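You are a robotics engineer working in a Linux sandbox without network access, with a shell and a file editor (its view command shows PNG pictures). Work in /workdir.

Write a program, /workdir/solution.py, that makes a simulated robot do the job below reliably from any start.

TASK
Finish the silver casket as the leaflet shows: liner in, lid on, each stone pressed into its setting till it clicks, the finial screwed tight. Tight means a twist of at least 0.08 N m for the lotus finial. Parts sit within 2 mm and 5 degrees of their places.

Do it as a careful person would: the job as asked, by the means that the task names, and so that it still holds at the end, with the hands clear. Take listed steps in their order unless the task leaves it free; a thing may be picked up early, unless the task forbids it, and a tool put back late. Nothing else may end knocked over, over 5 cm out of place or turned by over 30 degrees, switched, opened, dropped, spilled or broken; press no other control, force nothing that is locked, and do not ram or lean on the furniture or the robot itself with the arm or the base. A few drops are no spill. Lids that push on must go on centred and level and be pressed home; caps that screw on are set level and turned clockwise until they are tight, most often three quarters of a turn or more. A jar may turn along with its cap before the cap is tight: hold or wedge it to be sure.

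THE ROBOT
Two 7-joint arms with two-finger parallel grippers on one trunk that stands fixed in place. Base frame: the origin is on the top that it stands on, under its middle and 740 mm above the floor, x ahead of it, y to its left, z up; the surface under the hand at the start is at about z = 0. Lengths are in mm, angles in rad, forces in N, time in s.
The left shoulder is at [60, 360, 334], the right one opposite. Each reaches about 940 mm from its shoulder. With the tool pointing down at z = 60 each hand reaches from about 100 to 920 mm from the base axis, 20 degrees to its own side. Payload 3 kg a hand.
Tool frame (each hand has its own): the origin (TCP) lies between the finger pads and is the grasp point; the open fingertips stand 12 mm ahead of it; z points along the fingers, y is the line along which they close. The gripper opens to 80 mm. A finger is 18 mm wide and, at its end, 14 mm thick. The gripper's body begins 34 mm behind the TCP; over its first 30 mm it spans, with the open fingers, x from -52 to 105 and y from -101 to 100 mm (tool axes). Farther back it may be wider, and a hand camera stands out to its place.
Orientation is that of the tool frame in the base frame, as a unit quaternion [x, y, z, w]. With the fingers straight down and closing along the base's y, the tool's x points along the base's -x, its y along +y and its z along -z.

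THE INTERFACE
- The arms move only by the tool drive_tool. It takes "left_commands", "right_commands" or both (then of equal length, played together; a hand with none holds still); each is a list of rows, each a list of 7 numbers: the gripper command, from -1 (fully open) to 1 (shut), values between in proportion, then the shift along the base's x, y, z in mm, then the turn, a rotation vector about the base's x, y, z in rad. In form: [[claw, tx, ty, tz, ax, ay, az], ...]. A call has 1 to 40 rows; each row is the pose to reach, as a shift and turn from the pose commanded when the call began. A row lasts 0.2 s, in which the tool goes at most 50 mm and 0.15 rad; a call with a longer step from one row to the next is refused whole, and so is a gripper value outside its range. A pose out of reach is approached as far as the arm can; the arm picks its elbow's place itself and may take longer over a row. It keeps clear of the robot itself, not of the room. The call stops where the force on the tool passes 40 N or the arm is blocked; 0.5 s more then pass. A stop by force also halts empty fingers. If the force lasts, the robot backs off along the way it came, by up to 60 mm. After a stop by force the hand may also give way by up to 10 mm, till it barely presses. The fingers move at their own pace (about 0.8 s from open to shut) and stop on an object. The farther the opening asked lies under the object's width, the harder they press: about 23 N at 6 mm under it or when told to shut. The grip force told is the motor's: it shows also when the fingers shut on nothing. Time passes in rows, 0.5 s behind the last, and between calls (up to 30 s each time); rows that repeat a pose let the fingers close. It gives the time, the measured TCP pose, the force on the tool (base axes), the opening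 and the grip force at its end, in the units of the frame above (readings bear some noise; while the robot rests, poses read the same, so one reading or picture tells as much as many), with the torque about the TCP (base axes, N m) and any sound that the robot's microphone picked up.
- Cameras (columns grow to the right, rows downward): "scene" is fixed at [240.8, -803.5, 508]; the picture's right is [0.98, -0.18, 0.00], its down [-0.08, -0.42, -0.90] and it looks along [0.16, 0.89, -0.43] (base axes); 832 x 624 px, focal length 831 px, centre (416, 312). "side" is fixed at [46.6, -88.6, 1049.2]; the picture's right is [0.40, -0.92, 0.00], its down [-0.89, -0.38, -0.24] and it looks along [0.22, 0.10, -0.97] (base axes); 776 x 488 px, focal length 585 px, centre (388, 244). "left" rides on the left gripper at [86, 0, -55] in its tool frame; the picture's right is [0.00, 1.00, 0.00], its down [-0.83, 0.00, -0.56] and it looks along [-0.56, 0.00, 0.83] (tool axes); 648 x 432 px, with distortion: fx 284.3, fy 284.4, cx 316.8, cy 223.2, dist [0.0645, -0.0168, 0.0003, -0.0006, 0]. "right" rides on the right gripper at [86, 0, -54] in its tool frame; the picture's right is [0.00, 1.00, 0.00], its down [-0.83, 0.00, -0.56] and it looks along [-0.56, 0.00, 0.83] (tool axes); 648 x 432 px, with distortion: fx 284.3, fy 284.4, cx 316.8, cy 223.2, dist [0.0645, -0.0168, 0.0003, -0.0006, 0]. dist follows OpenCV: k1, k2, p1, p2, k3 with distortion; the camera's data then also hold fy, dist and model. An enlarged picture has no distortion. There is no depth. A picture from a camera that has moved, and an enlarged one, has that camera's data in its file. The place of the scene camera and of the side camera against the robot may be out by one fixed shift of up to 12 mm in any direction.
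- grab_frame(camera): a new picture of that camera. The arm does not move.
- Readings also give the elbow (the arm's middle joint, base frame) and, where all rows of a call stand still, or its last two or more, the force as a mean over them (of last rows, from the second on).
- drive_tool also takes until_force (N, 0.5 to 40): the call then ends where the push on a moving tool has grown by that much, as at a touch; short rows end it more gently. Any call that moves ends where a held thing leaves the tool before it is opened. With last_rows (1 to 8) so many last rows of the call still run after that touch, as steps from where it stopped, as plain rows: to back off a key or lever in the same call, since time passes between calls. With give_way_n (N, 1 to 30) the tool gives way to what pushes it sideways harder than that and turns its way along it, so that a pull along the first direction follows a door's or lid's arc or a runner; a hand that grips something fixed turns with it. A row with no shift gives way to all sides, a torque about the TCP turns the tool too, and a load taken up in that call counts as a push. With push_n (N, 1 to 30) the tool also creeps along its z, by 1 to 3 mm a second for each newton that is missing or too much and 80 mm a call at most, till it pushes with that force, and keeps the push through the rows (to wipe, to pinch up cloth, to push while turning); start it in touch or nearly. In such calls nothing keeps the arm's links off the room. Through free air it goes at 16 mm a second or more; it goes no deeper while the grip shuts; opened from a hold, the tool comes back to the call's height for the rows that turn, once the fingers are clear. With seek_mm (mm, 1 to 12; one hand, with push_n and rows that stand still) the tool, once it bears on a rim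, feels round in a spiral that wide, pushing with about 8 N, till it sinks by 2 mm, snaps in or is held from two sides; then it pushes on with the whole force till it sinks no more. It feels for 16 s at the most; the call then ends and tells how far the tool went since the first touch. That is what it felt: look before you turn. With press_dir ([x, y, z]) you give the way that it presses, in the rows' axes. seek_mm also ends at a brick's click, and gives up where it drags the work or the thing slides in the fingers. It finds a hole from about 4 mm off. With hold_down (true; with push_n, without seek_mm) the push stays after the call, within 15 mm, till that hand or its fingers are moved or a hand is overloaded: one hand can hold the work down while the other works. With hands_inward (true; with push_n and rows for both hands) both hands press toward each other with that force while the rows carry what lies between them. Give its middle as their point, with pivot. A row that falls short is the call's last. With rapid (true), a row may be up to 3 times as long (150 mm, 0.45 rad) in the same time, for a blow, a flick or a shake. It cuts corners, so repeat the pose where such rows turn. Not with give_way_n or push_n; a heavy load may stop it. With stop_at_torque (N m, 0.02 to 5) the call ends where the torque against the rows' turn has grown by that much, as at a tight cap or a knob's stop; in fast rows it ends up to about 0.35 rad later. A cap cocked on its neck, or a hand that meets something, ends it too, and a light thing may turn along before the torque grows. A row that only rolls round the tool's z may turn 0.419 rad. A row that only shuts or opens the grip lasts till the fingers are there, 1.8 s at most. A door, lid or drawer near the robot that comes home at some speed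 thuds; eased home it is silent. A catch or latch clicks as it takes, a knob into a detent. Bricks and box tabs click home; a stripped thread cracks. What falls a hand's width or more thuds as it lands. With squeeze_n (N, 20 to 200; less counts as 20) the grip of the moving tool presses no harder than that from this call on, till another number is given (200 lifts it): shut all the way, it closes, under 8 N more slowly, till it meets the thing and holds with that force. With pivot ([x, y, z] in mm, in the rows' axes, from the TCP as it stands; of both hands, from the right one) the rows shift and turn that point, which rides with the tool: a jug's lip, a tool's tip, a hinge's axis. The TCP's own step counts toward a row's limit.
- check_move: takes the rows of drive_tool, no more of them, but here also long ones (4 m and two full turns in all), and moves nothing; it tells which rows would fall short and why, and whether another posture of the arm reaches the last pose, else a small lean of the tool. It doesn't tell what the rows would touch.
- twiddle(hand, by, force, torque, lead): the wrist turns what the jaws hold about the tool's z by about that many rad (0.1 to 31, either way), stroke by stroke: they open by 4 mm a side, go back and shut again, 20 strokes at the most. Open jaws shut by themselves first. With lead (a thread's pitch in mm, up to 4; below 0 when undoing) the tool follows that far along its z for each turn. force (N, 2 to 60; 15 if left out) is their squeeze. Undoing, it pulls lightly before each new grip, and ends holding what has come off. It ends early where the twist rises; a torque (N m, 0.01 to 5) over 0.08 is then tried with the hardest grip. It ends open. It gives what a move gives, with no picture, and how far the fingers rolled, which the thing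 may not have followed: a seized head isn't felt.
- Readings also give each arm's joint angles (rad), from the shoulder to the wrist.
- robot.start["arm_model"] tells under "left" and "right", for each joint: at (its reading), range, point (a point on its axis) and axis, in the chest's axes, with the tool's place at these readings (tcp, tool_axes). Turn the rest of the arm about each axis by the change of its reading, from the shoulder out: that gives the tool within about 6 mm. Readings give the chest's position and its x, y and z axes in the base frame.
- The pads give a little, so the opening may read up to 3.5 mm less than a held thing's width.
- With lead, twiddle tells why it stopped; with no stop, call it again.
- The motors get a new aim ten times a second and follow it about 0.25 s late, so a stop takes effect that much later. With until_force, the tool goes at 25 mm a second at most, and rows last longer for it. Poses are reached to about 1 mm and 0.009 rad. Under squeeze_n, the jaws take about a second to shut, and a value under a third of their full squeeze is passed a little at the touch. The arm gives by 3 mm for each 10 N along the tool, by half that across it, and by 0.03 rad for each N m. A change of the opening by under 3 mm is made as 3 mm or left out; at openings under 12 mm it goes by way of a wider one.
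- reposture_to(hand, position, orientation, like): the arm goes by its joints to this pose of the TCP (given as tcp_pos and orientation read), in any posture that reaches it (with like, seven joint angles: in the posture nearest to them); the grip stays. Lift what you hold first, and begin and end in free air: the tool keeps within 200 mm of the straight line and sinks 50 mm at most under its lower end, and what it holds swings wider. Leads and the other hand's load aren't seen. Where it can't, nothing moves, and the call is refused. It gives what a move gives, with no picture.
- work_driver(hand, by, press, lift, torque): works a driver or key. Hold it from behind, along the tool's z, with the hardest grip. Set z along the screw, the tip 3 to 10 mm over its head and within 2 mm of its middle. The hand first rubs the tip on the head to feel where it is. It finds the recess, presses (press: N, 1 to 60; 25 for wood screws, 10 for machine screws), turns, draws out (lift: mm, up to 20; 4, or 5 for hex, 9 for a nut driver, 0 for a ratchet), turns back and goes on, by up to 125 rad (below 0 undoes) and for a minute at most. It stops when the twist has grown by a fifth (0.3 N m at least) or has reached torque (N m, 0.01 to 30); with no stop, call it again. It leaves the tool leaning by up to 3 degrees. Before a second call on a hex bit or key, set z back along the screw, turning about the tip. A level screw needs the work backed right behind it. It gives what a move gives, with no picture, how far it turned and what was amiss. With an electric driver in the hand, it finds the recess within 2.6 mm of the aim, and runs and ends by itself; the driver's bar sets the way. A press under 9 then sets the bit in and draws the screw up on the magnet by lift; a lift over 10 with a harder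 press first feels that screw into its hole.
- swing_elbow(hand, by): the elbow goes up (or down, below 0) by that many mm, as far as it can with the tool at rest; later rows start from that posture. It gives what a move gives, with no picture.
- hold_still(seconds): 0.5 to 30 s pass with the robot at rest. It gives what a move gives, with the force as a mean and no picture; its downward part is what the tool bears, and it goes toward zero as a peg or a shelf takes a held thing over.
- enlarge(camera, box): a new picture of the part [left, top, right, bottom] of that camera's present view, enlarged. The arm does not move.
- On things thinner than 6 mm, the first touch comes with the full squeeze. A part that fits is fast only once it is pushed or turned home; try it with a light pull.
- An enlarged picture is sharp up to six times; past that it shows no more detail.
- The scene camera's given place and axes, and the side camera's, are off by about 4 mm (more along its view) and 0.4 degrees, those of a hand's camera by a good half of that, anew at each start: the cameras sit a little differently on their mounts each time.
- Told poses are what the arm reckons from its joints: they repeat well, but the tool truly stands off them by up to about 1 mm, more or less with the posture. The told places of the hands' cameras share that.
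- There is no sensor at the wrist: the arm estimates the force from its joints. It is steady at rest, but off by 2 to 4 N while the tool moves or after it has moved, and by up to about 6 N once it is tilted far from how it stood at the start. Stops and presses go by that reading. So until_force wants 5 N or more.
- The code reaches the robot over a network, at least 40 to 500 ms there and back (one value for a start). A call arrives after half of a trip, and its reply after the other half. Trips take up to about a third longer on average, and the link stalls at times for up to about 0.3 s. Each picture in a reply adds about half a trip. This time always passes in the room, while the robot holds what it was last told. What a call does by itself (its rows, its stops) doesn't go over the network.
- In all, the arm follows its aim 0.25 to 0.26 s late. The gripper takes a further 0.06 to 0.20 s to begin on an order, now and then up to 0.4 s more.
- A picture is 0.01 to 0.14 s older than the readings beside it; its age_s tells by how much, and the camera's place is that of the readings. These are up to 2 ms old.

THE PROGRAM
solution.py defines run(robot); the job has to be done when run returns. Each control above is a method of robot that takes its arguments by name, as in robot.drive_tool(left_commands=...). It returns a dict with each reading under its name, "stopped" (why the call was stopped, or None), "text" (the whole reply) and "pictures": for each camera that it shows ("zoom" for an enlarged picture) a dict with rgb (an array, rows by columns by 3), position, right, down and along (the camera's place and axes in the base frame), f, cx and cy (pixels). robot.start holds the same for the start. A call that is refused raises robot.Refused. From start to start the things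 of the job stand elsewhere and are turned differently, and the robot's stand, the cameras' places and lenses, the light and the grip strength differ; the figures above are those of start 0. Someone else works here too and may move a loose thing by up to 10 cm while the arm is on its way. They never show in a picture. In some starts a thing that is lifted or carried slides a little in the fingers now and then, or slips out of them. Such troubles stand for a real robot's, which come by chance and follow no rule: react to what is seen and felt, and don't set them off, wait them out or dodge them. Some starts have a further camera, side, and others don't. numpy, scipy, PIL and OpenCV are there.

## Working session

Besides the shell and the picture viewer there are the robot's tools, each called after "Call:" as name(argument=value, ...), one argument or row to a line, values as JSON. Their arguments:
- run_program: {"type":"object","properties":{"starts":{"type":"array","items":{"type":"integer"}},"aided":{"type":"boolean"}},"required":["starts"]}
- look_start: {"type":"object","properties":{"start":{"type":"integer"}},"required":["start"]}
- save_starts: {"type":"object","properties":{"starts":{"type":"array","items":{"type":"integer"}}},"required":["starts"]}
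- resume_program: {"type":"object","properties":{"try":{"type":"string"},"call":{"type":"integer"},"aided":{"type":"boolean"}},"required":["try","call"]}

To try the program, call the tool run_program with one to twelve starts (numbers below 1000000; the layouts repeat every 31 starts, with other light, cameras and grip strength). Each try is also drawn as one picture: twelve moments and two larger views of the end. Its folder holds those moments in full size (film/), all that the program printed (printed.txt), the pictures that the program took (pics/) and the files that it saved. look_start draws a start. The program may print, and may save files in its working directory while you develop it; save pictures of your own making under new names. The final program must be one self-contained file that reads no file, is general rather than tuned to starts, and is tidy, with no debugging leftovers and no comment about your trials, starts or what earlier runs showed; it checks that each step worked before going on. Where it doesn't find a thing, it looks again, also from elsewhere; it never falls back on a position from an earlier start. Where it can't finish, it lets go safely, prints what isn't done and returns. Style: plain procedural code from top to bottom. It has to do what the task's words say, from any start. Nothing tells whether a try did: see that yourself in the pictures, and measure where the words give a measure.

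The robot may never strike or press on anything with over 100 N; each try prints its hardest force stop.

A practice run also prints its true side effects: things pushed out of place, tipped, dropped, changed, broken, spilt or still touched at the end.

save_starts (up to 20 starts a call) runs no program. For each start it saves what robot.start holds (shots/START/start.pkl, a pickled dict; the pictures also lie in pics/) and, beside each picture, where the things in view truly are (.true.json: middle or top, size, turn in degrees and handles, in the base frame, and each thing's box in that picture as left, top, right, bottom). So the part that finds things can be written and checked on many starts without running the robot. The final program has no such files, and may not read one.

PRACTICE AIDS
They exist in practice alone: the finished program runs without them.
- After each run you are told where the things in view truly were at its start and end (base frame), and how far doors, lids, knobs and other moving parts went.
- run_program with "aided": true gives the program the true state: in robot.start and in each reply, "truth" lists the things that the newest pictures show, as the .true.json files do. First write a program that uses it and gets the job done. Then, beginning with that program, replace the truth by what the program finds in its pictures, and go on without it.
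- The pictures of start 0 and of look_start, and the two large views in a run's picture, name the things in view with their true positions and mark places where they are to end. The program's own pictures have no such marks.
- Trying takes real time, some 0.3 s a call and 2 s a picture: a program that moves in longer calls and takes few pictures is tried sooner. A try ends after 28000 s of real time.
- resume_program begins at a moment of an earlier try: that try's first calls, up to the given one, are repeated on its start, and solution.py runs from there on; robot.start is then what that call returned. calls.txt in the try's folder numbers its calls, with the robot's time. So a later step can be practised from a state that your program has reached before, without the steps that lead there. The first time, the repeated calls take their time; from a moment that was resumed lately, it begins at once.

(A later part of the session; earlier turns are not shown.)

```bash
cd /workdir/dev/src; cat 00_head.py 05_parts.py 10_kin.py 20_room.py 30_move.py
```

```text
"""Finish the silver casket: liner in, lid on, stones pressed home, finial screwed tight.

Lengths are in mm and angles in degrees (joint angles in rad). Poses are 4x4 matrices.
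A part's own frame has its origin in the middle of its underside and z up.
"""
import cv2
import numpy as np
from scipy.optimize import least_squares
from scipy.spatial.transform import Rotation

HANDS = ("left", "right")
SIDE = {"left": 1, "right": -1}
FINGERTIP = 12.0        # how far the fingertips stand ahead of the grasp point
TRANSITS = (150, 200, 270, 360)     # heights of the grasp point on the way from place to place
CEILING = 112.0         # how high a tool that points straight down can go close to its own shoulder

state = {}              # the robot, its latest readings and what is known of the bench


class Stuck(Exception):
    """The job cannot go on."""


class Slipped(Exception):
    """The held part has left the fingers."""


# ---------------------------------------------------------------- geometry

def pose(position=(0, 0, 0), axes=np.eye(3)):
    T = np.eye(4)
    T[:3, :3], T[:3, 3] = axes, position
    return T


def shift(x=0.0, y=0.0, z=0.0):
    return pose((x, y, z))


def turn(x=0.0, y=0.0, z=0.0):
    return pose(axes=Rotation.from_rotvec([x, y, z], degrees=True).as_matrix())


def inverse(T):
    return pose(-T[:3, :3].T @ T[:3, 3], T[:3, :3].T)


def apply(T, points):
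    return np.asarray(points, float) @ T[:3, :3].T + T[:3, 3]


def unit(v):
    return v / (np.linalg.norm(v, axis=-1, keepdims=True) + 1e-12)


def downward(yaw, tilt=0.0):
    """A tool that points down, leaning toward the heading yaw by tilt (camera side up)."""
    return turn(z=yaw) @ turn(y=180 + tilt)


def heading(T):
    return np.degrees(np.arctan2(T[1, 0], T[0, 0]))


def lean(T):
    return np.degrees(np.arccos(np.clip(T[2, 2], -1, 1)))


def difference(A, B):
    """The shift and the rotation vector (rad) that take pose A to pose B."""
    return B[:3, 3] - A[:3, 3], Rotation.from_matrix(B[:3, :3] @ A[:3, :3].T).as_rotvec()


def apart(A, B):
    step, spin = difference(A, B)
    return np.linalg.norm(step), np.degrees(np.linalg.norm(spin))


def above(T, height):
    return shift(z=height) @ T


def at_height(T, z):
    return shift(z=z - T[2, 3]) @ T


def lattice(xs, ys, zs):
    return np.stack(np.meshgrid(xs, ys, zs, indexing="ij"), -1).reshape(-1, 3).astype(float)


# ---------------------------------------------------------------- the parts' shapes
# Edges are arrays of points, each with the direction of the edge there.

def rectangle(a, b, z, centre=(0, 0), spacing=3.0):
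    corners = np.array([[a, b, z], [-a, b, z], [-a, -b, z], [a, -b, z]], float) + [*centre, 0]
    return np.vstack([line(p, q, spacing) for p, q in zip(corners, np.roll(corners, -1, 0))])


def line(p, q, spacing=3.0):
    p, q = np.array(p, float), np.array(q, float)
    count = max(2, round(np.linalg.norm(q - p) / spacing))
    share = (np.arange(count)[:, None] + 0.5) / count
    return np.stack([p + share * (q - p), np.tile(unit(q - p), (count, 1))], 1)


def oval(a, b, z, centre=(0, 0), count=16):
    angle = np.arange(count) * 2 * np.pi / count
    points = np.c_[centre[0] + a * np.cos(angle), centre[1] + b * np.sin(angle), np.full(count, z)]
    return np.stack([points, unit(np.c_[-a * np.sin(angle), b * np.cos(angle), 0 * angle])], 1)


def block(a, b, z, centre=(0, 0)):
    return lattice([-a, a], [-b, b], [0, z]) + [*centre, 0]


def slab(a, b, z):
    return lattice(np.linspace(-a, a, 11), np.linspace(-b, b, 8), [0, z])


def layered(outline, profile):
    """The corners of a solid whose outline is scaled as the profile says at each height."""
    return np.vstack([outline * [scale, scale, 0] + [0, 0, z] for scale, z in profile])


def cabochon(outline, a, b, crown):
    """The six rings of a stone's corners: chamfered base, upright wall and crown."""
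    return np.vstack([outline * [a - 0.65, b - 0.65, 0], layered(outline * [a, b, 0], [(1, 0.7), (1, 7)] + crown)])


LID_TOP = 10.0          # the lid's top face, over the lid's underside
BOSS_TOP = 24.0
PITCH = 0.8             # of the stud on the boss, which the finial runs down by about six turns
STONES = ("turquoise", "amethyst", "garnet")
SETTINGS = {"turquoise": [(31, 0), (-31, 0)], "amethyst": [(0, 29), (0, -29)],
            "garnet": [(46, 29), (46, -29), (-46, 29), (-46, -29)]}
HUES = {"turquoise": (-1, 1, 0), "amethyst": (0, -1, 1), "garnet": (1, -1, 0)}   # weights of log RGB
FINIAL_PROFILE = [(9, 0), (9, 9), (10.3, 12), (10.3, 20), (7.8, 26), (3, 31), (0.8, 34)]
DOME = [(0.93, 8), (0.74, 9.1), (0.4, 10)]
CORNERS = {
    "turquoise": cabochon(oval(1, 1, 0)[:, 0], 8, 11, [(0.9, 9.1), (0.74, 10), (0.4, 11)]),
    "amethyst": cabochon(block(1, 1, 0)[[0, 4, 6, 2]], 6.5, 6.5, DOME),
    "garnet": cabochon(oval(1, 1, 0, count=20)[:, 0], 6, 6, DOME),
    "finial": layered(oval(1, 1, 0, count=24)[:, 0], FINIAL_PROFILE)}
SOLIDS = {
    "casket": [block(77, 57, 12), block(59, 41, 16)]
    + [block(*size, 52, np.multiply(at, side)) for size, at in (((2, 41), (57, 0)), ((59, 2), (0, 39))) for side in (1, -1)],
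    "liner": [slab(54, 36, 28)],
    "lid": [slab(59, 41, LID_TOP), block(7, 7, BOSS_TOP), block(2.5, 2.5, 32)]
    + [block(8, 8 + 4 * (kind == "turquoise"), LID_TOP + 3.4, at) for kind in STONES for at in SETTINGS[kind]],
    "board": [block(72.5, 80, 8)],
    **{kind: [corners] for kind, corners in CORNERS.items()}}
EDGES = {
    "casket": np.vstack([rectangle(58, 40, 52), rectangle(54.7, 36.7, 50.7)]),
    "liner": np.vstack([rectangle(54, 36, 27), rectangle(51, 33, 27)] + [line((x, -31, 27.5), (x, 31, 27.5), 2) for x in (3, -3)]),
    "lid": np.vstack([rectangle(59, 41, LID_TOP - 1.05)]
                     + [rectangle(12.5, 7, LID_TOP, (x, y), 1.8) for x in (23.5, -23.5) for y in (29, -29)]),
    "board": rectangle(72.5, 80, 8)}
SKIRTS = {"liner": rectangle(54, 36, 2.4), "lid": rectangle(59, 41, 6)}   # seen from outside only


# ---------------------------------------------------------------- the arms' kinematics

def forward(hand, q):
    """Tool positions and axes, and each joint's point and axis, for rows of joint angles."""
    model = state["arms"][hand]
    R = np.tile(np.eye(3), (len(q), 1, 1))
    origin = np.tile(state["chest"], (len(q), 1))
    points, axes = [], []
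    for j in range(7):
        axis, point = unit(np.array(model["axis"][j])), np.array(model["point"][j])
        points.append(R @ point + origin)
        axes.append(R @ axis)
        K = np.cross(np.eye(3), axis)
        angle = (q[:, j] - model["at"][j])[:, None, None]
        R = R @ (np.eye(3) + np.sin(angle) * K + (1 - np.cos(angle)) * (K @ K))
        origin = points[-1] - R @ point
    return (R @ np.array(model["tcp"]) + origin, R @ np.array(model["tool_axes"]).T,
            np.stack(points, 1), np.stack(axes, 1))


def strain(hand, q):
    """How awkward postures are (near joint limits, twisted), and the gradient of that."""
    low, high = np.array(state["arms"][hand]["range"]).T
    under, over = np.exp((low - q) / 0.15), np.exp((q - high) / 0.15)
    twist = np.array([0, 0, 0.6, 0, 0.3, 0, 0])
    return (4 * (under + over) + twist * q * q).sum(1), 4 * (over - under) / 0.15 + 2 * twist * q


def solve_joints(hand, targets, q, rounds, relax=0.0):
    """Damped least squares from the rows of q to the targets; also tells which got there."""
    low, high = np.array(state["arms"][hand]["range"]).T
    for k in range(rounds):
        tcp, R, points, axes = forward(hand, q)
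        spin = 0.5 * np.cross(R, targets[:, :3, :3], axis=1).sum(2)
        error = np.c_[(targets[:, :3, 3] - tcp) / 300, spin]
        J = np.concatenate([np.cross(axes, tcp[:, None] - points) / 300, axes], 2)
        drift = np.clip(-relax * (k < rounds - 5) * strain(hand, q)[1], -0.1, 0.1)
        wanted = error - (drift[:, None] @ J)[:, 0]
        normal = J.transpose(0, 2, 1) @ J + 3e-4 * np.eye(6)
        step = drift + (J @ np.linalg.solve(normal, wanted[..., None]))[..., 0]
        step /= np.maximum(1, np.abs(step).max(1, keepdims=True) / 0.4)
        q = np.clip(q + step, low + 0.07, high - 0.07)
    facing = (R * targets[:, :3, :3]).sum((1, 2)) > 2
    return q, facing & (np.linalg.norm(error, axis=1) < 0.004)


def shoulder_gap(hand, q):
    """For each posture, how far the wrist stays from the other arm's shoulder."""
    wrist = forward(hand, q)[2][:, [4, 6]]
    return np.linalg.norm(wrist - state["chest"] - (60, -360 * SIDE[hand], 0), axis=2).min(1)


def trespass(hand, q):
    """A cost for postures that come near a shoulder, bend the wrist back or are like one that was refused."""
    gap = shoulder_gap(hand, q)
    cost = np.where(gap < 230, np.inf, np.maximum(290 - gap, 0) / 20)
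    tcp, R, points, _ = forward(hand, q)
    cramped = np.linalg.norm((tcp - 207 * R[:, :, 2] - points[:, 0])[:, :2], axis=1) < 194
    cost += np.where(q[:, 5] > 0, 0, np.where(cramped, np.inf, 4))
    for refused in state["refused"][hand]:
        cost += 6 * (np.abs(q - refused) < [0.2] * 6 + [0.6]).all(1)
    return cost


def postures(hand, targets):
    """For each tool pose the easiest posture that keeps the arm clear, and its cost."""
    low, high = np.array(state["arms"][hand]["range"]).T
    seeds = np.array([[0, 0.1, a, 2.4, b, 0.9, 0] for a in (0, -1, 1) for b in (0, -1.5, 1.5)]
                     + [[0, 0.25, 1.3 * way, 2.8, 2.4 * way, -0.35, 0] for way in (1, -1)])   # the wrist bent back
    goals = np.repeat(np.array(targets), len(seeds), 0)
    q = np.tile(seeds, (len(targets), 1))
    tcp, R, points, axes = forward(hand, q)
    have, want = (tcp - points[:, 0]) @ [1, 1j, 0], (goals[:, :3, 3] - points[:, 0]) @ [1, 1j, 0]
    q[:, 0] = axes[:, 0, 2] * np.angle(want / have)
    tcp, R, points, axes = forward(hand, q)
    roll = np.arctan2((goals[:, :3, 0] * np.cross(axes[:, 6], R[:, :, 0])).sum(1),
                      (goals[:, :3, 0] * R[:, :, 0]).sum(1))
    middle = (low[6] + high[6]) / 2
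    q[:, 6] = (roll - middle + np.pi) % (2 * np.pi) + middle - np.pi
    q, reached = solve_joints(hand, goals, np.clip(q, low, high), 28, relax=0.15)
    cost = np.where(reached & (arm_clearance(hand, q) > 0), strain(hand, q)[0] + trespass(hand, q), np.inf)
    cost, q = cost.reshape(len(targets), -1), q.reshape(len(targets), -1, 7)
    return q[np.arange(len(q)), cost.argmin(1)], cost.min(1)


# ---------------------------------------------------------------- keeping clear of things

CELL = 2.0                                  # the bench is mapped in squares of this size
MAP_X, MAP_Y = np.meshgrid(np.arange(-200, 800, CELL), np.arange(-900, 900, CELL), indexing="ij")
PLATE = 104.0                               # the height of the plate that juts out from the camera post

HAND_BODY = np.vstack([
    lattice([-14, 0, 14], np.linspace(-100, 100, 19), [-34]),
    lattice([-22, 22], np.linspace(-102, 102, 19), [-62, -110]),
    lattice([-52, -40, -29], [-22, -8, 8, 22], [-44, -66, -89]),
    *[lattice([x], [-17, 0, 17], [z]) for x, z in ((93, -47), (102, -60), (111, -73), (74, -61), (50, -85))],
    lattice([-60, 0, 60], [-60, 0, 60], [-108, -170])])


def finger_points(opening, shutting=False):
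    """Points round the fingers, or round all that they sweep as they shut."""
    across = np.arange(opening / 2 + 14.5, 3 if shutting else opening / 2, -4.65)
    tip = lattice(np.linspace(-9, 9, 5), across, [FINGERTIP, 4, -6])
    root = lattice([-10, 0, 10], opening / 2 + np.array([14, 20, 26]), [-22])
    return np.vstack([tip, root, tip * [1, -1, 1], root * [1, -1, 1]])


def cells(points):
    """The map's row and column under each point."""
    i = np.rint((points[..., 0] - MAP_X[0, 0]) / CELL).astype(int)
    j = np.rint((points[..., 1] - MAP_Y[0, 0]) / CELL).astype(int)
    return i.clip(0, MAP_X.shape[0] - 1), j.clip(0, MAP_X.shape[1] - 1)


def disc(radius):
    steps = np.arange(-round(radius / CELL), round(radius / CELL) + 1) * CELL
    return (np.hypot(steps[:, None], steps) < radius + 0.9).astype(np.uint8)


def distance_within(mask):
    """For each square of the mask, how far away the nearest square outside it is."""
    return cv2.distanceTransform(mask.astype(np.uint8), cv2.DIST_L2, 3) * CELL


def footprint(points):
    """The map's squares under the convex hull of the points."""
    mask = np.zeros(MAP_X.shape, np.uint8)
    i, j = cells(points)
    cv2.fillConvexPoly(mask, cv2.convexHull(np.c_[j, i].astype(np.int32)), 1)
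    return mask > 0


def robot_heights():
    """The heights of the robot's own fixed parts: camera post, its leaning pole, arm bases."""
    x, y = MAP_X, np.abs(MAP_Y)
    shoulder = np.hypot(np.maximum(x - 60, 0), y - 360)
    return np.max([
        46.0 * (np.hypot(x, y) < 51),
        62.0 * ((x < 36) & (y < 36)),
        PLATE * ((x < 73) & (y < 29)),
        (y < 22) * np.clip(115 + 3.7 * (20 - x), 0, 900),
        142.0 * (shoulder < 101),
        400.0 * (shoulder < 70)], 0).astype(np.float32)


def map_obstacles(without=None):
    """Maps the height of all that stands on the bench, grown by several margins."""
    heights = state["ground"].copy()
    for part in state["parts"]:
        if part is not without:
            for solid in SOLIDS[part["kind"]]:
                points = apply(part["pose"], solid)
                heights = np.maximum(heights, footprint(points) * np.float32(points[:, 2].max()))
    state["heights"] = {margin: cv2.dilate(heights, disc(margin)) for margin in (2, 4, 8)}
    for margin in range(16, 89, 8):
        state["heights"][margin] = cv2.dilate(state["heights"][margin - 8], disc(8))


def clearance(tools, points, margin):
    """For each tool pose, how far the lowest of its points stays over the obstacles."""
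    tools = np.array(tools)
    placed = points @ tools[:, :3, :3].transpose(0, 2, 1) + tools[:, None, :3, 3]
    heights = state["heights"][margin][cells(placed)]
    under_plate = (heights == PLATE) & (placed[..., 0] > 54 + margin) & (placed[..., 2] < 70)
    return (placed[..., 2] - heights * ~under_plate).min(1)


def crowding(tools, points, prices):
    """A cost for each tool pose: the prices of the margins within which its points come near a thing."""
    return sum(np.where(clearance(tools, points, margin) < spare, price, 0) for margin, spare, price in prices)


def body_crowding(tools):
    return crowding(tools, HAND_BODY, ((2, 2.5, np.inf), (4, 4, 3), (8, 6, 2), (16, 6, 1), (56, 6, 0.3)))


def finger_crowding(tools, opening, shutting=False):
    return crowding(tools, finger_points(opening, shutting), ((2, 0.3, np.inf), (8, 0.3, 1), (16, 0.3, 0.3)))


def arm_clearance(hand, q, margin=48):
    """For each posture, how far the forearm and the wrist stay over the obstacles."""
    tcp, R, points, _ = forward(hand, q)
    elbow, wrist, flange = points[:, 3], points[:, 4], tcp - 195 * R[:, :, 2]
    balls = np.stack([flange] + [wrist + k * (elbow - wrist) for k in (-0.05, 0.1, 0.25, 0.4)], 1)
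    spare = (balls[..., 2] - 56 - state["heights"][margin][cells(balls)]).min(1)
    return np.minimum(spare, elbow[:, 2] - 330)


# ---------------------------------------------------------------- moving

def call(control, **arguments):
    """Calls a control of the robot, keeps its readings and what was heard, and watches the held part."""
    reply = getattr(state["robot"], control)(**arguments)
    if "left_tcp_pos" in reply:
        state["now"] = reply
    if "truth" in reply: state["truth"] = reply["truth"]  #D
    state["calls"] = state.get("calls", 0) + 1  #D
    watch(control, reply)  #D
    state["heard"] += str(reply.get("heard") or "")
    if reply.get("heard") or (reply.get("stopped") and "asked" not in reply["stopped"]): trace("!!", control, reply.get("heard"), (reply.get("stopped") or "")[:100])  #D
    if state["held"] and ("left the tool" in str(reply.get("stopped")) or reading(state["held"][0], "width") < 1):
        state["held"] = None
        raise Slipped()
    return reply


def reading(hand, name):
    return np.array(state["now"][f"{hand}_{name}"], float)


def holds(hand, part):
    """Whether the fingers stand as far apart as a proper grip on the part has them."""
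    return reading(hand, "width") > {"liner": 1.5, "lid": 11, "finial": 13}.get(part["kind"], 6)


def tool(hand):
    return pose(reading(hand, "tcp_pos"), Rotation.from_quat(reading(hand, "orientation")).as_matrix())


def rows_for(hand, changes):
    """Commands that take the tool through these shifts and turns, the grip staying as it is."""
    claw = 1 - state["opening"][hand] / 40
    return {f"{hand}_commands": [[float(v) for v in (claw, *step, *spin)] for step, spin in changes]}


def nudge(hand, step, spin=(0, 0, 0), stride=45.0, rest=0, **options):
    """Shifts and turns the tool from where it was last sent. True if nothing stopped it."""
    step, spin = np.array(step, float), np.array(spin, float)
    count = min(int(np.ceil(max(np.linalg.norm(step) / stride, np.linalg.norm(spin) / 0.14, 1))), 40 - rest)
    shares = [k / count for k in range(1, count + 1)] + [1.0] * rest
    return not call("drive_tool", **rows_for(hand, [(s * step, s * spin) for s in shares]), **options)["stopped"]


def can_reach(hand, targets):
    """Whether the robot can take the tool through these poses from where it is."""
    text = call("check_move", **rows_for(hand, [difference(tool(hand), T) for T in targets]))["text"]
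    if "fall short" in text: trace("cannot reach", hand, targets[-1][:3, 3], text[28:150])  #D
    return "fall short" not in text


def move(hand, target, **options):
    """Moves the tool in a straight line. True if it got there."""
    free = nudge(hand, *difference(tool(hand), target), **options)
    gap, angle = apart(tool(hand), target)
    if not (free and gap < 4 and angle < 2): trace("move fell short", hand, target[:3, 3], gap, angle, free)  #D
    return free and gap < 4 and angle < 2


def settle(hand, target, within=0.3, **options):
    """Corrects the tool's pose until it reads as the target."""
    for share in (1, 0.8, 0.6, 0.6, 0.6):
        step, spin = difference(tool(hand), target)
        free = nudge(hand, share * step, share * spin, stride=1.5 if options else 4.0, rest=2, **options)
        gap, angle = apart(tool(hand), target)
        if not free or gap < within and angle < 0.5:
            break


def set_opening(hand, opening):
    state["opening"][hand] = float(np.clip(opening, 0, 80))
    nudge(hand, (0, 0, 0))


def lower(hand, depth, stride=3.0, force=9):
    """Lowers the tool gently by depth or until it touches. True if it touched."""
    return not nudge(hand, (0, 0, -depth), stride=stride, until_force=force)


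def rise(hand, z):
    """Takes the tool straight up to the height z, as far as the arm can."""
    if tool(hand)[2, 3] < z - 3:
        nudge(hand, (0, 0, z - tool(hand)[2, 3]))


def tool_path(hand, start, end, count):
    """The postures and the tool's poses on the way from one posture to another."""
    q = np.linspace(start, end, count)
    return q, [pose(p, axes) for p, axes in zip(*forward(hand, q)[:2])]


def hand_points(hand):
    """Points round the hand and what it holds, in the tool's frame."""
    points = [HAND_BODY, finger_points(state["opening"][hand])]
    if state["held"] and state["held"][0] == hand:
        points.append(corners(*state["held"][1:]))
    return np.vstack(points)


def swing_is_clear(hand, start, end):
    """Whether the hand and the arm stay well clear while the joints go from start to end."""
    q, tools = tool_path(hand, start, end, 30)
    return clearance(tools, hand_points(hand), 16).min() > 25 and arm_clearance(hand, q).min() > -5


def glide(hand, target, q):
    """Leads the tool along the way that it takes when the joints go to q. True if it got there."""
    joints = reading(hand, "joint angles")
    tools = tool_path(hand, joints, q, int(np.clip(np.abs(q - joints).max() / 0.05, 4, 39)))[1][1:-1] + [target]
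    try:
        if can_reach(hand, tools):
            call("drive_tool", **rows_for(hand, [difference(tool(hand), T) for T in tools]))
    except state["robot"].Refused:
        return False
    return apart(tool(hand), target)[0] < 5


def swing(hand, target, q):
    """Takes the arm by its joints to the target, in the posture q. True if it got there."""
    try:
        call("reposture_to", hand=hand, position=target[:3, 3].tolist(), like=q.tolist(),
             orientation=Rotation.from_matrix(target[:3, :3]).as_quat().tolist())
    except state["robot"].Refused as refusal:
        trace("swing refused", hand, target[:3, 3], q, refusal)  #D
        return False
    if np.abs(reading(hand, "joint angles") - q).max() > .3: trace("posture differs", reading(hand, "joint angles"), q)  #D
    return apart(tool(hand), target)[0] < 5


def swing_by_stages(hand, target, q):
    """The same swing in short stages, which the arm takes where it refuses the whole."""
    stages, tools = tool_path(hand, reading(hand, "joint angles"), q, 7)
    return all(swing(hand, T, stage) for T, stage in zip(tools[1:-1] + [target], stages[1:]))


def raised(hand, target, q, z):
    """The target and its posture carried straight up to the height z; None if out of reach."""
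    top = at_height(target, max(z, target[2, 3]))
    for height in np.linspace(target[2, 3], top[2, 3], 5)[1:]:
        rows, reached = solve_joints(hand, at_height(target, height)[None], q[None], 9, relax=0.03)
        q = rows[0]
        if not reached[0]:
            return None
    return top, q


def gates(hand, T, q):
    """Roomy poses at travelling height that a free, straight line joins to the pose T with the
    posture q, each with the posture there; the nearest first."""
    top = at_height(T, max(TRANSITS[0], T[2, 3]))
    exits = np.vstack([(0, 0, 0), lattice((60, 120, 200), (0, 40, -40, 80, -80), (0, 25))])    # how far, which way, tilt
    ends = np.array([shift(*top[:3, 3]) @ turn(z=way) @ shift(far, 0, tilt) @ turn(y=-tilt) @ turn(z=-way) @ pose(axes=T[:3, :3])
                     for far, way, tilt in exits])
    q, points, good = np.tile(q, (len(ends), 1)), hand_points(hand), True
    free = [clearance([T], point[None], 2)[0] > 0 for point in points]      # the map overstates the arms' bases
    for share in np.linspace(0, 1, 11)[1:]:
        tools = T + share * (ends - T)
        q, reached = solve_joints(hand, tools, q, 7, relax=0.04)
        good = good & reached & (clearance(tools, points[free], 2) > 0) & (arm_clearance(hand, q) > 0)
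    tightness = (exits @ (1, 0, 12) + 300 * (clearance(ends, points, 40) < 10) + 400 * (q[:, 5] < -0.35)
                 + 300 * (arm_clearance(hand, q, 80) < 0) + 300 * (shoulder_gap(hand, q) < 270))
    good &= clearance(ends, points, 2) > 0
    return [(ends[i], q[i]) for i in np.argsort(tightness) if good[i]]


def line_to(hand, target):
    """The tool's poses on the straight line to the target."""
    step, spin = difference(tool(hand), target)
    return [varied(tool(hand), share * np.r_[step, np.degrees(spin)]) for share in np.linspace(0, 1, 16)]


def line_clearance(hand, target):
    """How far the hand stays over the obstacles on the straight line to the target."""
    return clearance(line_to(hand, target), hand_points(hand), 8).min()


def steer(hand, target):
    """Moves the tool in a straight line, slowly where it passes close by things. True if it got there."""
    return apart(tool(hand), target)[0] < 3 or move(hand, target, stride=30 if line_clearance(hand, target) > 4 else 4)


def come_out(hand):
    """Takes the tool from among the things up to travelling height."""
    for end, _ in gates(hand, tool(hand), reading(hand, "joint angles"))[:5]:
        if apart(tool(hand), end)[0] < 3 or can_reach(hand, line_to(hand, end)) and steer(hand, end):
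            break


def swing_over(hand, target, q):
    """Takes the tool through free air, no higher than it has to, to a place right over the target."""
    come_out(hand)
    way = target, q
    for z in TRANSITS:
        way = raised(hand, target, q, z) or way
        rise(hand, z)
        if swing_is_clear(hand, reading(hand, "joint angles"), way[1]):
            return swing(hand, *way) or swing_by_stages(hand, *way) or glide(hand, *way)
    trace("no clear swing", hand, target[:3, 3], z)  #D
    return False


def waypoint(hand, x, y, z):
    """Swings the hand to a free place on its own side, if need be from high over the bench."""
    target = shift(x, SIDE[hand] * y, z) @ downward(SIDE[hand] * np.degrees(np.arctan2(y - 360, x - 60)))
    q = postures(hand, [target])[0][0]
    if swing_over(hand, target, q):
        return True
    hand_back_off(hand)
    level = pose(tool(hand)[:3, 3], downward(0)[:3, :3])
    return tool(hand)[2, 3] > 400 and swing(hand, level, postures(hand, [level])[0][0]) and swing_over(hand, target, q)


def hand_back_off(hand):
    """Draws the hand up and toward the free middle of its reach, by a level way if it cannot rise."""
    rise(hand, 430)
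    middle = pose((430, SIDE[hand] * 250, 430), tool(hand)[:3, :3])
    if not move(hand, middle):
        level = at_height(middle, tool(hand)[2, 3] - 10)
        if clearance(line_to(hand, level)[3:], hand_points(hand), 2).min() > 4 and move(hand, level):
            move(hand, middle)


def park(hand):
    if not state["parked"][hand]:
        state["parked"][hand] = waypoint(hand, 170, 760, 430)
    if not state["parked"][hand]:
        raise Stuck(f"the {hand} arm cannot be moved out of the way")


def way_is_clear(hand, target):
    """Whether the hand can take a short, straight step to the target without it or its arm coming near a thing."""
    joints = reading(hand, "joint angles")[None]
    before, after = arm_clearance(hand, np.vstack([joints, solve_joints(hand, target[None], joints, 8)[0]]))
    return after >= min(before, 0) and line_clearance(hand, target) > 4 and can_reach(hand, [target])


def travel(hand, target, q, height=0):
    """Parks the other arm and brings this one to that height over the target, where its posture
    is to be q. True if it got there and can go on down."""
    park(HANDS[hand == "left"])
    state["parked"][hand] = False
    end = shift(z=height) @ target
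    near = apart(tool(hand), end)[0] < 30 and (np.abs(reading(hand, "joint angles") - q) < [0.5] * 6 + [1.7]).all()
    if near and line_clearance(hand, end) > 4 and can_reach(hand, [end, target]) and move(hand, end):
        return True
    way_in = next(iter(gates(hand, end, q)), None)
    if way_in and (swing_over(hand, *way_in)
                   or waypoint(hand, 400, 150, 170 if state["held"] else 400) and swing_over(hand, *way_in)):
        if can_reach(hand, [way_in[0], end, target]):
            straight = np.linalg.norm(way_in[0][:2, 3] - end[:2, 3]) < 1
            if (straight or steer(hand, way_in[0])) and steer(hand, end):
                return True
    trace("travel failed", hand, target[:3, 3], q, way_in and way_in[0][:3, 3])  #D
    state["refused"][hand].append(q)
    return False


def travel_to_any(targets, costs=None, hands=HANDS):
    """Brings a hand to the easiest of the tool poses. Gives the hand, or None."""
    costs = body_crowding(targets) + (0 if costs is None else np.array(costs))
    options = []
    for hand in hands:
        q, effort = postures(hand, targets)
        total = costs + effort + 0.7 * state["parked"][hand]
        options += [(total[i], hand, i, q[i]) for i in np.flatnonzero(np.isfinite(total))]
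    for _, hand, i, q in sorted(options, key=lambda option: option[0])[:6]:
        if travel(hand, targets[i], q):
            return hand
    return None
```

```bash
cd /workdir/dev/src; cat 40_see.py 45_fit.py 50_survey.py
```

```text
# ---------------------------------------------------------------- pictures

def told_camera(picture):
    return pose(picture["position"], np.array([picture["right"], picture["down"], picture["along"]]).T)


def make_view(hand, picture):
    """A hand camera's picture, with the tool's pose and the calibrated camera's pose."""
    holder = told_camera(picture) @ inverse(state["told mount"][hand])
    smooth = cv2.GaussianBlur(np.asarray(picture["rgb"], np.float32), (0, 0), 0.8)
    view = dict(picture, hand=hand, tool=holder, camera=holder @ state["mount"][hand],
                opening=float(reading(hand, "width")), log=np.log(smooth + 12))
    grain = np.median(np.linalg.norm(np.diff(view["log"], axis=0), axis=2))
    return dict(view, free=unobstructed(view), grain=grain)


def project(view, points):
    """Where points of the base frame fall in a view, in pixels."""
    seen = apply(inverse(view["camera"]), points)
    depth = np.maximum(seen[..., 2], 1)
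    x, y = seen[..., 0] / depth, seen[..., 1] / depth
    if view.get("dist") is not None:
        k1, k2, p1, p2, k3 = view["dist"]
        r2 = np.minimum(x * x + y * y, 2.5)
        gain = 1 + r2 * (k1 + r2 * (k2 + r2 * k3))
        x, y = (x * gain + 2 * p1 * x * y + p2 * (r2 + 2 * x * x),
                y * gain + 2 * p2 * x * y + p1 * (r2 + 2 * y * y))
    return np.stack([view["cx"] + view["f"] * x, view["cy"] + view.get("fy", view["f"]) * y], -1) - 0.5


def sample(image, pixels):
    """The image's values at an array of pixels (rows by columns by 2)."""
    return cv2.remap(image, pixels.astype(np.float32), None, cv2.INTER_LINEAR, borderMode=cv2.BORDER_REPLICATE)


def unobstructed(view):
    """The part of a view that the hand's own fingers leave free."""
    mask = np.zeros(view["rgb"].shape[:2], np.uint8)
    mask[5:-3, 4:-4] = 1
    inner = view["opening"] / 2 - 0.4
    for side in (1, -1):
        for block in (lattice([-9.4, 9.4], [inner, inner + 16], [-7, 12.2]),
                      np.vstack([lattice([-11, 11], [inner + 8, inner + 21], [-5]),
                                 lattice([-12, 12], [inner + 14, inner + 32], [-40])])):
            outline = project(view, apply(view["tool"], block * [1, side, 1]))
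            cv2.fillConvexPoly(mask, cv2.convexHull(outline.astype(np.int32)), 0)
    return mask


def wide_view(hand):
    return make_view(hand, call("grab_frame", camera=hand)["pictures"][hand])


def close_view(hand, points, margin):
    """An enlarged view of the points, with a margin round them."""
    lens = dict(state["lens"][hand], camera=tool(hand) @ state["mount"][hand])
    sideways = margin * np.vstack([lens["camera"][:3, :2].T, -lens["camera"][:3, :2].T])
    pixels = project(lens, points[:, None] + sideways).reshape(-1, 2)
    size = np.array(lens["rgb"].shape[1::-1])
    low = np.clip(pixels.min(0), 0, size - 40)
    high = np.clip(pixels.max(0), low + 40, size)
    reply = call("enlarge", camera=hand, box=[int(v) for v in (*low, *high)])
    return make_view(hand, reply["pictures"]["zoom"])


# ---------------------------------------------------------------- fitting shapes to pictures

COMPASS = oval(1, 1, 0, count=48)[:, 0, :2]     # directions in a picture


def varied(T, change):
    """The pose T, shifted by the first three numbers and turned about its origin by the last three."""
    return pose(T[:3, 3] + change[:3], turn(*change[3:6])[:3, :3] @ T[:3, :3])


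def placed(T, edges):
    return np.stack([apply(T, edges[:, 0]), edges[:, 1] @ T[:3, :3].T], 1)


def magnification(view, point):
    """Pixels to the mm at that point."""
    return view["f"] / max(apply(inverse(view["camera"]), point)[2], 20)


def edge_pixels(view, edges):
    """Where edge points fall in a view, and the edges' normals there."""
    pixels = project(view, edges[:, 0])
    along = unit(project(view, edges[:, 0] + 0.1 * edges[:, 1]) - pixels)
    return pixels, along[:, ::-1] * [1, -1]


def nearest_edges(view, edges, reach):
    """For each edge point: the clearest edge that the picture has within reach, its normal, and
    a weight that is zero where the point is hidden or has no edge near it."""
    pixels, normals = edge_pixels(view, edges)
    reach = max(1.5, reach * magnification(view, edges[:, 0].mean(0)))
    steps = np.arange(-reach - 1, reach + 1.1, 0.5)
    across = pixels[:, None] + steps[:, None] * normals[:, None]
    profile = sum(sample(view["log"], across + k * normals[:, None, ::-1] * [1, -1]) for k in (-2, 0, 2)) / 3
    slope, steps = np.linalg.norm(profile[:, 2:] - profile[:, :-2], axis=2), steps[1:-1]
    crests = (slope[:, 1:-1] >= np.maximum(slope[:, :-2], slope[:, 2:])) * slope[:, 1:-1]
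    best = (crests * np.exp(-0.5 * (steps[1:-1] / reach) ** 2)).argmax(1) + 1
    before, peak, after = (slope[np.arange(len(best)), best + k] for k in (-1, 0, 1))
    offset = steps[best] + 0.25 * np.clip((before - after) / np.minimum(before - 2 * peak + after, -1e-6), -2, 2)
    shown = sample(view["free"], pixels[:, None])[:, 0] > 0
    weight = shown * (peak >= np.maximum(before, after)) * np.clip((peak - 2 * view["grain"]) / 0.05, 0, 1)
    return pixels + offset[:, None] * normals, normals, weight, shown


def crispness(view, edges):
    """For each edge point in sight, how surely (0 to 1) the picture has a crisp edge right there."""
    pixels, normals = edge_pixels(view, edges)
    normals = normals[:, None] * magnification(view, edges[:, 0].mean(0))
    across = pixels[:, None] + np.linspace(-0.55, 0.55, 23)[:, None] * normals
    profile = np.mean([sample(view["log"], across + k * normals[..., ::-1] * [1, -1]) for k in np.linspace(-0.6, 0.6, 7)], 0)
    slope = np.linalg.norm(profile[:, 4:] - profile[:, :-4], axis=2)
    crest = slope[:, 6:13].max(1) - np.maximum(slope[:, :7].min(1), slope[:, 12:].min(1))
    return np.tanh(np.maximum(crest, 0) / 0.04)[sample(view["free"], pixels[:, None])[:, 0] > 0]


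def fit_edges(model, spread, reaches):
    """Fits the numbers of a model, which gives pairs of a view and edges, to the pictures.
    Gives the numbers and the share of the visible edge points that then lie on an edge, in the
    direction in which that share is least."""
    x = np.zeros(len(spread))
    for reach in reaches:
        matches = [nearest_edges(view, edges, reach) for view, edges in model(x)]

        def gaps(numbers):
            return np.concatenate([
                ((project(view, edges[:, 0]) - match[0]) * match[1]).sum(1) / magnification(view, edges[:, 0].mean(0))
                for (view, edges), match in zip(model(numbers), matches)])

        normals, weights, shown = (np.concatenate([match[k] for match in matches]) for k in (1, 2, 3))
        scale = max(0.08, reach / 5)
        x = least_squares(lambda numbers: np.r_[np.arcsinh(gaps(numbers) / scale) * weights, 2 * numbers / spread],
                          x, max_nfev=8, x_scale=np.array(spread, float)).x
    facing = (COMPASS @ normals.T) ** 4
    hits = facing @ ((np.abs(gaps(x)) < 0.35) & (weights > 0.1))
    return x, (hits / np.maximum(facing @ shown, 0.3 * facing.sum(1))).min()


def edge_scores(views, shape, start, changes, blur):
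    """How well a shape's edges fit the views, blurred by so many mm, at each change of the start pose."""
    axes = Rotation.from_rotvec(changes[:, 3:], degrees=True).as_matrix() @ start[:3, :3]
    scores = 0
    for view in views:
        edges = shape(view, start)
        sigma = np.clip(blur * magnification(view, start[:3, 3]), 0.8, 9)
        image = cv2.GaussianBlur(view["log"], (0, 0), sigma) * np.float32(sigma / 8)
        pixels = project(view, edges[:, 0] @ axes.transpose(0, 2, 1) + (start[:3, 3] + changes[:, :3])[:, None])
        normals = edge_pixels(view, placed(start, edges))[1]
        slope = (sample(cv2.Sobel(image, -1, 1, 0), pixels) * normals[:, :1]
                 + sample(cv2.Sobel(image, -1, 0, 1), pixels) * normals[:, 1:])
        scores = scores + (np.tanh(np.linalg.norm(slope, axis=2) / 0.06) * sample(view["free"], pixels)).mean(1)
    return scores


def search_edges(views, shape, start, spread):
    """Searches widely round the start pose for the pose at which a shape's edges fit best."""
    spread = np.array(spread, float)
    for count in (1500, 800, 400, 400, 300, 300, 300):
        changes = state["random"].normal(size=(count, 6)) * spread
        best = changes[np.argsort(-edge_scores(views, shape, start, changes, 0.3 * spread[:2].max()))[:20]]
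        start, spread = varied(start, best.mean(0)), np.maximum(1.2 * best.std(0), 0.5 * spread)
    return start


def slide_edges(views, shape, start, step):
    """Tries all level shifts of a pose by up to 18 steps. Gives the best score and its pose."""
    steps = np.arange(-18, 19) * step
    changes = np.pad(lattice(steps, steps, [0]), ((0, 0), (0, 3)))
    scores = edge_scores(views, shape, start, changes, 0.6 * step)
    return scores.max(), varied(start, changes[scores.argmax()])


def finger_edges(opening):
    lines = [((8.3, 1.5, 11.2), (8.3, 12, 11.3)), ((-9, 1, -4.05), (-9, 7, -4.05)), ((9, 9.25, -4), (9, 9.25, 9)),
             ((9, 14.2, -4), (9, 14.1, 9)), ((-7, 7.9, -4.5), (7, 7.9, -4.5)), ((9, 10, -4.7), (9, 13.5, -4.7))]
    return np.vstack([line(*(np.array(ends) + [0, opening / 2, -1.1]) * [1, side, 1], 0.9)
                      for ends in lines for side in (1, -1)])


def calibrate(hand):
    """Finds how the camera sits on the hand, from where it sees the open and the shut fingers."""
    views = []
    for opening in (80, 8):
        set_opening(hand, opening)
        call("hold_still", seconds=0.5)
        views.append(close_view(hand, apply(tool(hand), finger_edges(opening)[:, 0]), 9))
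        views[-1]["free"][5:-5, 5:-5] = 1
    state["mount"][hand] = finger_mount(views, state["told mount"][hand])


def finger_mount(views, told):
    """The camera's pose in the tool's frame, fitted to views of the fingers."""
    views, fits = [dict(view, camera=told) for view in views], []
    while len(fits) < 2 or len(fits) < 6 and max(fit[0] for fit in fits) < 0.85:
        start = search_edges(views, lambda view, T: finger_edges(view["opening"]), np.eye(4), [2.5, 2.5, 2.5, 0, 0, 0])

        def model(x):
            fingers = varied(start, np.r_[x[:3], x[3] * told[:3, 2]])
            return [(view, placed(fingers, finger_edges(view["opening"] + slack))) for view, slack in zip(views, x[4:])]

        x, quality = fit_edges(model, [3, 3, 3, 0.15, 0.05, 0.3], [1.0, 0.6, 0.4])
        fits.append((quality, inverse(varied(start, np.r_[x[:3], x[3] * told[:3, 2]])) @ told))
    quality, mount = max(fits, key=lambda fit: fit[0])
    trace("calibrated", [round(fit[0], 2) for fit in fits], mount[:3, 3], told[:3, 3], x[3:])  #D
    return mount if quality > 0.5 else told


# ---------------------------------------------------------------- surveying the bench

def squares(z):
    """The middles of the map's squares at the height z."""
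    return np.dstack([MAP_X, MAP_Y, np.full(MAP_X.shape, z)])


def colours_at(view, points):
    """A view's log colours at a sheet of points, and where the view shows them."""
    pixels = project(view, points)
    return sample(view["log"], pixels), sample(view["free"], pixels) > 0


def from_above(view, z):
    """The same for the map's squares at the height z, less the bench's own colour."""
    colours, shown = colours_at(view, squares(z))
    middle = shown & (MAP_X > 40) & (MAP_X < 420) & (np.abs(MAP_Y) < 390)
    return colours - np.median(colours[middle if middle.sum() > 500 else shown], 0), shown


def consensus(maps, shown, share=0.5):
    """On each square, the value that this share of the views that show it stay under."""
    ordered = np.sort(np.where(shown, maps, np.inf), 0)
    place = np.maximum(np.sum(shown, 0) - 1, 0) * share
    pair = [np.take_along_axis(ordered, index.astype(int)[None], 0)[0] for index in (np.floor(place), np.ceil(place))]
    return np.where(np.any(shown, 0), (pair[0] + pair[1]) / 2, 0).astype(np.float32)


def edge_field(views, points):
    """The edges that the views agree on at a sheet of points, their directions as doubled angles."""
    field, weight = 0, 0.5
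    for view in views:
        colours, shown = colours_at(view, points)
        gx, gy = cv2.Sobel(colours, -1, 0, 1) / 8, cv2.Sobel(colours, -1, 1, 0) / 8
        doubled = ((gx + 1j * gy) ** 2).mean(2)
        shown = cv2.erode(shown.astype(np.uint8), disc(2))
        field, weight = field + shown * doubled / (np.abs(doubled) + 0.04 ** 2), weight + shown
    return field / weight


def outline_scores(field, edges, yaws):
    """For each square the best match of the edges with the field, and the yaw that gives it."""
    reach = int(np.abs(edges[:, 0, :2]).max() * 1.5 / CELL) + 2
    field = [cv2.GaussianBlur(part.astype(np.float32), (0, 0), 0.6) for part in (field.real, field.imag)]
    best, best_yaws = np.full(field[0].shape, -np.inf, np.float32), 0 * field[0]
    for yaw in yaws:
        points, along = (edges[..., :2] @ [1, 1j] * np.exp(1j * np.radians(yaw))).T
        kernel = np.zeros((2 * reach + 1,) * 2, np.complex64)
        np.add.at(kernel, (np.rint(points.real / CELL).astype(int) + reach,
                           np.rint(points.imag / CELL).astype(int) + reach), -along ** 2 / len(edges))
        scores = cv2.filter2D(field[0], -1, kernel.real.copy()) + cv2.filter2D(field[1], -1, kernel.imag.copy())
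        best_yaws[scores > best] = yaw
        best = np.maximum(best, scores)
    return best, best_yaws


def peaks(scores, count, spacing, least):
    """The squares with the highest scores, at least spacing apart."""
    scores, found = scores.copy(), []
    while len(found) < count and scores.max() > least:
        at = np.unravel_index(scores.argmax(), scores.shape)
        found.append(at)
        scores[np.hypot(MAP_X - MAP_X[at], MAP_Y - MAP_Y[at]) < spacing] = -np.inf
    return found


def covered(part, margin):
    mask = np.any([footprint(apply(part["pose"], solid)) for solid in SOLIDS[part["kind"]]], 0)
    return cv2.dilate(mask.astype(np.uint8), disc(margin)) > 0


def blurred(image, sigma):
    return cv2.GaussianBlur(image.astype(np.float32), (0, 0), sigma / CELL)


def standing_out(image, size):
    """How far each patch of that size exceeds its surroundings."""
    return blurred(image, size / 4) - blurred(image, size * 1.2)


def leaflet_heights(bright):
    """The slopes of the leaflets, whose front edges show as long steps from dark to bright."""
    step = cv2.filter2D(bright, -1, np.float32([[-0.2]] * 5 + [[0.2]] * 5)).clip(-0.3, 0.3)
    scores, yaws = outline_scores(step + 0j, line((0, -210, 0), (0, 210, 0)), np.arange(-15, 16, 1.5))
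    heights = 1.75 * (MAP_X - 600)
    for at in peaks(scores * (MAP_X > 350) * (MAP_X < 560), 3, 380, 0.08):
        offset = (MAP_X - MAP_X[at] + 1j * (MAP_Y - MAP_Y[at])) * np.exp(-1j * np.radians(yaws[at]))
        heights = np.maximum(heights, 1.75 * (offset.real + 3) - 30 * np.maximum(np.abs(offset.imag) - 220, 0))
    return heights.clip(0, 272) + 900 * (MAP_X > 690)


def other_work(yellow, casket):
    """The heights of the neighbours' work to both sides, and of their wooden rests near by."""
    rests = (blurred(yellow, 3) - blurred(yellow, 70) > 0.14).astype(np.uint8)
    rests = cv2.morphologyEx(cv2.morphologyEx(rests, cv2.MORPH_CLOSE, disc(8)), cv2.MORPH_OPEN, disc(16))
    away = np.abs(MAP_Y - casket[1, 3])
    rests = (16 * rests + 27 * cv2.erode(rests, disc(10))) * (away > 300)       # what they bear stands back from the rim
    return np.max([rests, np.clip(1.4 * (away - 450), 0, 210),
                   np.clip(1.75 * (MAP_X - 490), 0, 272) * (away > 400)], 0)


def doubts(kind):
    """A weight for each square that is low where a close look did not find a thing of that kind."""
    weights = np.ones(MAP_X.shape)
    for x, y, _ in (place for other, place in state["missing"] if other == kind):
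        weights[np.hypot(MAP_X - x, MAP_Y - y) < 14] *= 0.6
    return weights


def resting_planes():
    """The planes, in the casket's frame, that a box may lie on in it, on its rim or leaning against it."""
    planes = [shift(z=16), shift(z=52)]
    for way in np.arange(0, 360, 22.5):
        reach = apply(turn(z=-way), EDGES["casket"][:, 0])[:, 0].max()
        rests = [(1, tilt) for tilt in range(25, 78, 10)]
        if way % 45 == 0:
            rests += [(share, tilt) for share in (1, 0.5, 0) for tilt in (-12, -24, -36)]
        planes += [turn(z=way) @ shift(share * reach, 0, 52) @ turn(y=tilt) for share, tilt in rests]
    return np.array(planes)


def find_fallen(views, kind, casket):
    """The best match on each of those planes for a liner or a lid that has fallen on the casket."""
    steps = np.arange(-150, 151, CELL)
    sheet = lattice(steps, steps, [EDGES[kind][0, 0, 2]]).reshape(len(steps), -1, 3)
    weights, found = doubts(kind), []
    for plane in casket["pose"] @ resting_planes():
        facing = [view for view in views if unit(apply(inverse(plane), view["camera"][:3, 3]))[2] > 0.35]
        if facing:
            points = apply(plane, sheet)
            colours, shown = map(np.array, zip(*[colours_at(view, points) for view in facing]))
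            tint = consensus(colours @ np.float32(HUES["amethyst"]), shown)
            blue = blurred(tint - np.median(tint), 15) > 0.25
            scores, yaws = outline_scores(edge_field(facing, points), EDGES[kind], range(0, 180, 4))
            scores *= (blue == (kind == "liner")) * (np.abs(sheet).max(2) < 85) * (points[..., 2] > 20) * weights[cells(points)]
            at = np.unravel_index(scores.argmax(), scores.shape)
            found.append(dict(kind=kind, score=scores[at], pose=plane @ shift(*sheet[at][:2]) @ turn(z=yaws[at])))
    return found


def find_boxes(views, kinds, allowed, blue, casket=None):
    """Finds the large things of these kinds by their outlines, each where no other lies."""
    found = []
    for kind in kinds:
        scores, yaws = outline_scores(edge_field(views, squares(EDGES[kind][0, 0, 2])), EDGES[kind], range(0, 180, 3))
        scores *= (allowed & (blue == (kind == "liner"))) * doubts(kind)
        at = np.unravel_index(scores.argmax(), scores.shape)
        options = [dict(kind=kind, score=scores[at], pose=shift(MAP_X[at], MAP_Y[at]) @ turn(z=yaws[at]))]
        if kind in ("liner", "lid") and scores[at] < 0.35:
            options += find_fallen(views, kind, casket)
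        best = max(options, key=lambda part: part["score"])
        if best["score"] > 0.18:
            found.append(best)
            allowed = allowed & ~covered(best, 30)
    return found


def find_finial(views, allowed, floor):
    """Finds the finial by its outline, and by its standing out from its surroundings in all views."""
    flank = np.array([[z - 16, radius, 0] for radius, z in FINIAL_PROFILE])
    outline = [line(p * [1, side, 1], q * [1, side, 1], 2) for p, q in zip(flank, flank[1:]) for side in (1, -1)]
    outline = np.vstack(outline + [line((-16, -9, 0), (-16, 9, 0), 2)])
    scores, yaws = outline_scores(edge_field(views, squares(floor + 12)), outline, range(0, 360, 10))
    contrasts, seen = [], []
    for colours, shown in (from_above(view, floor + 14) for view in views):
        grey = np.uint8(np.clip(128 + 60 * colours.mean(2), 0, 255))
        contrasts.append(blurred(np.minimum(cv2.absdiff(grey, cv2.medianBlur(grey, 25)) / 60, 0.4), 5))
        seen.append(cv2.erode(shown.astype(np.uint8), disc(10)) > 0)
    contrast = consensus(contrasts, seen, 0.3)
    room = distance_within(cv2.morphologyEx(allowed.astype(np.uint8), cv2.MORPH_CLOSE, disc(14)))
    scores = (scores + contrast - blurred(contrast, 25)) * allowed * np.minimum(room / 30, 1) * doubts("finial")
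    return [dict(kind="finial", score=scores[at],
                 pose=shift(MAP_X[at], MAP_Y[at], floor[at] + 10.3) @ turn(z=yaws[at]) @ shift(x=-16) @ turn(y=90))
            for at in peaks(scores * np.where(floor < 10, 1, 0.5), 1, 25, 0.12)]


def find_small(views, allowed, floor):
    """Finds the stones by their colours, and the finial where there is no such colour."""
    colours, shown = map(np.array, zip(*[from_above(view, floor + 6) for view in views]))
    found, colourless = [], allowed
    for kind, hue in HUES.items():
        tint = consensus(colours @ np.float32(hue), shown, 0.62)
        scores = standing_out(tint, 12) * allowed * doubts(kind)
        colourless = colourless & (standing_out(tint, 16) < 0.12)
        for at in peaks(scores, 5, 18 if kind == "turquoise" else 11, 0.2):
            found.append(dict(kind=kind, score=scores[at], pose=shift(MAP_X[at], MAP_Y[at], floor[at])))
    return found + find_finial(views, colourless, floor)


def read_bench(views, done):
    """Maps the bench from the views and lists the things of the job, with those that are done."""
    colours, shown = map(np.array, zip(*[from_above(view, 6) for view in views]))
    blue = blurred(consensus(colours @ np.float32(HUES["amethyst"]), shown), 15) > 0.25
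    leaflets = leaflet_heights(consensus(colours.mean(3), shown))
    allowed = (MAP_X > -45) & shown.any(0) & (robot_heights() < 30) & (leaflets < 12)
    parts = sorted(done, key=lambda part: part["pose"][2, 3]) or find_boxes(views, ["casket"], allowed & (MAP_X < 500), blue)
    if not parts:
        return []
    parts[0]["set"] = True
    others = other_work(consensus(colours @ np.float32([0.5, 0.5, -1]), shown), parts[0]["pose"])
    state["ground"] = np.max([leaflets, others, robot_heights()], 0).astype(np.float32)
    allowed &= others < 30
    missing = [kind for kind in ("liner", "board", "lid") if kind not in [part["kind"] for part in parts]]
    parts = parts + find_boxes(views, missing, allowed & ~covered(parts[0], 30), blue, parts[0])
    floor = 0 * MAP_X
    for part in parts:
        if part["kind"] in ("board", "casket") or part["kind"] == "lid" and part.get("set"):
            base = apply(part["pose"], SOLIDS[part["kind"]][0])
            floor[footprint(base)] = base[:, 2].max()
            allowed |= footprint(base)
        else:
            allowed &= ~covered(part, 7 if part["kind"] in STONES else 2)
    return parts + find_small(views, allowed, floor)


VIEWPOINTS = (      # where the right and the left hand's cameras look down from
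    ([(370, -330), (370, -90), (200, -190)], [(200, 190), (370, 150), (370, 400), (250, 620)]),
    ([(300, -420), (300, -150), (150, -90), (400, 20)], [(150, 90), (300, 250), (330, 520), (150, 640)]))


def survey():
    """Looks over the whole bench, from other places than the last time, and lists the loose parts anew."""
    views = []
    for hand, spots in zip(("right", "left"), VIEWPOINTS[state["surveys"] % 2]):
        for x, y in spots:
            targets = [shift(x, y, 370) @ downward(yaw, 33) @ shift(-86, 0, 54) for yaw in range(0, 360, 30)]
            if travel_to_any(targets, hands=[hand]):
                state["opening"][hand] = 8
                nudge(hand, (0, 0, 0), rest=2)
                views.append(wide_view(hand))
    state["surveys"] += 1
    found = read_bench(views, [part for part in state["parts"] if part.get("set")]) if views else []
    state["parts"] = []
    for part in sorted(found, key=lambda part: (not part.get("set"), -part["score"])):
        if len(parts_of(part["kind"])) < len(SETTINGS.get(part["kind"], "1")):
            state["parts"].append(part)
    trace("survey", [(p["kind"][:3], round(float(p["score"]), 2), *np.round(middle(p)[:2]).astype(int).tolist()) for p in state["parts"] if not p.get("set")])  #D
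    map_obstacles()


def parts_of(kind):
    return [part for part in state["parts"] if part["kind"] == kind]
```

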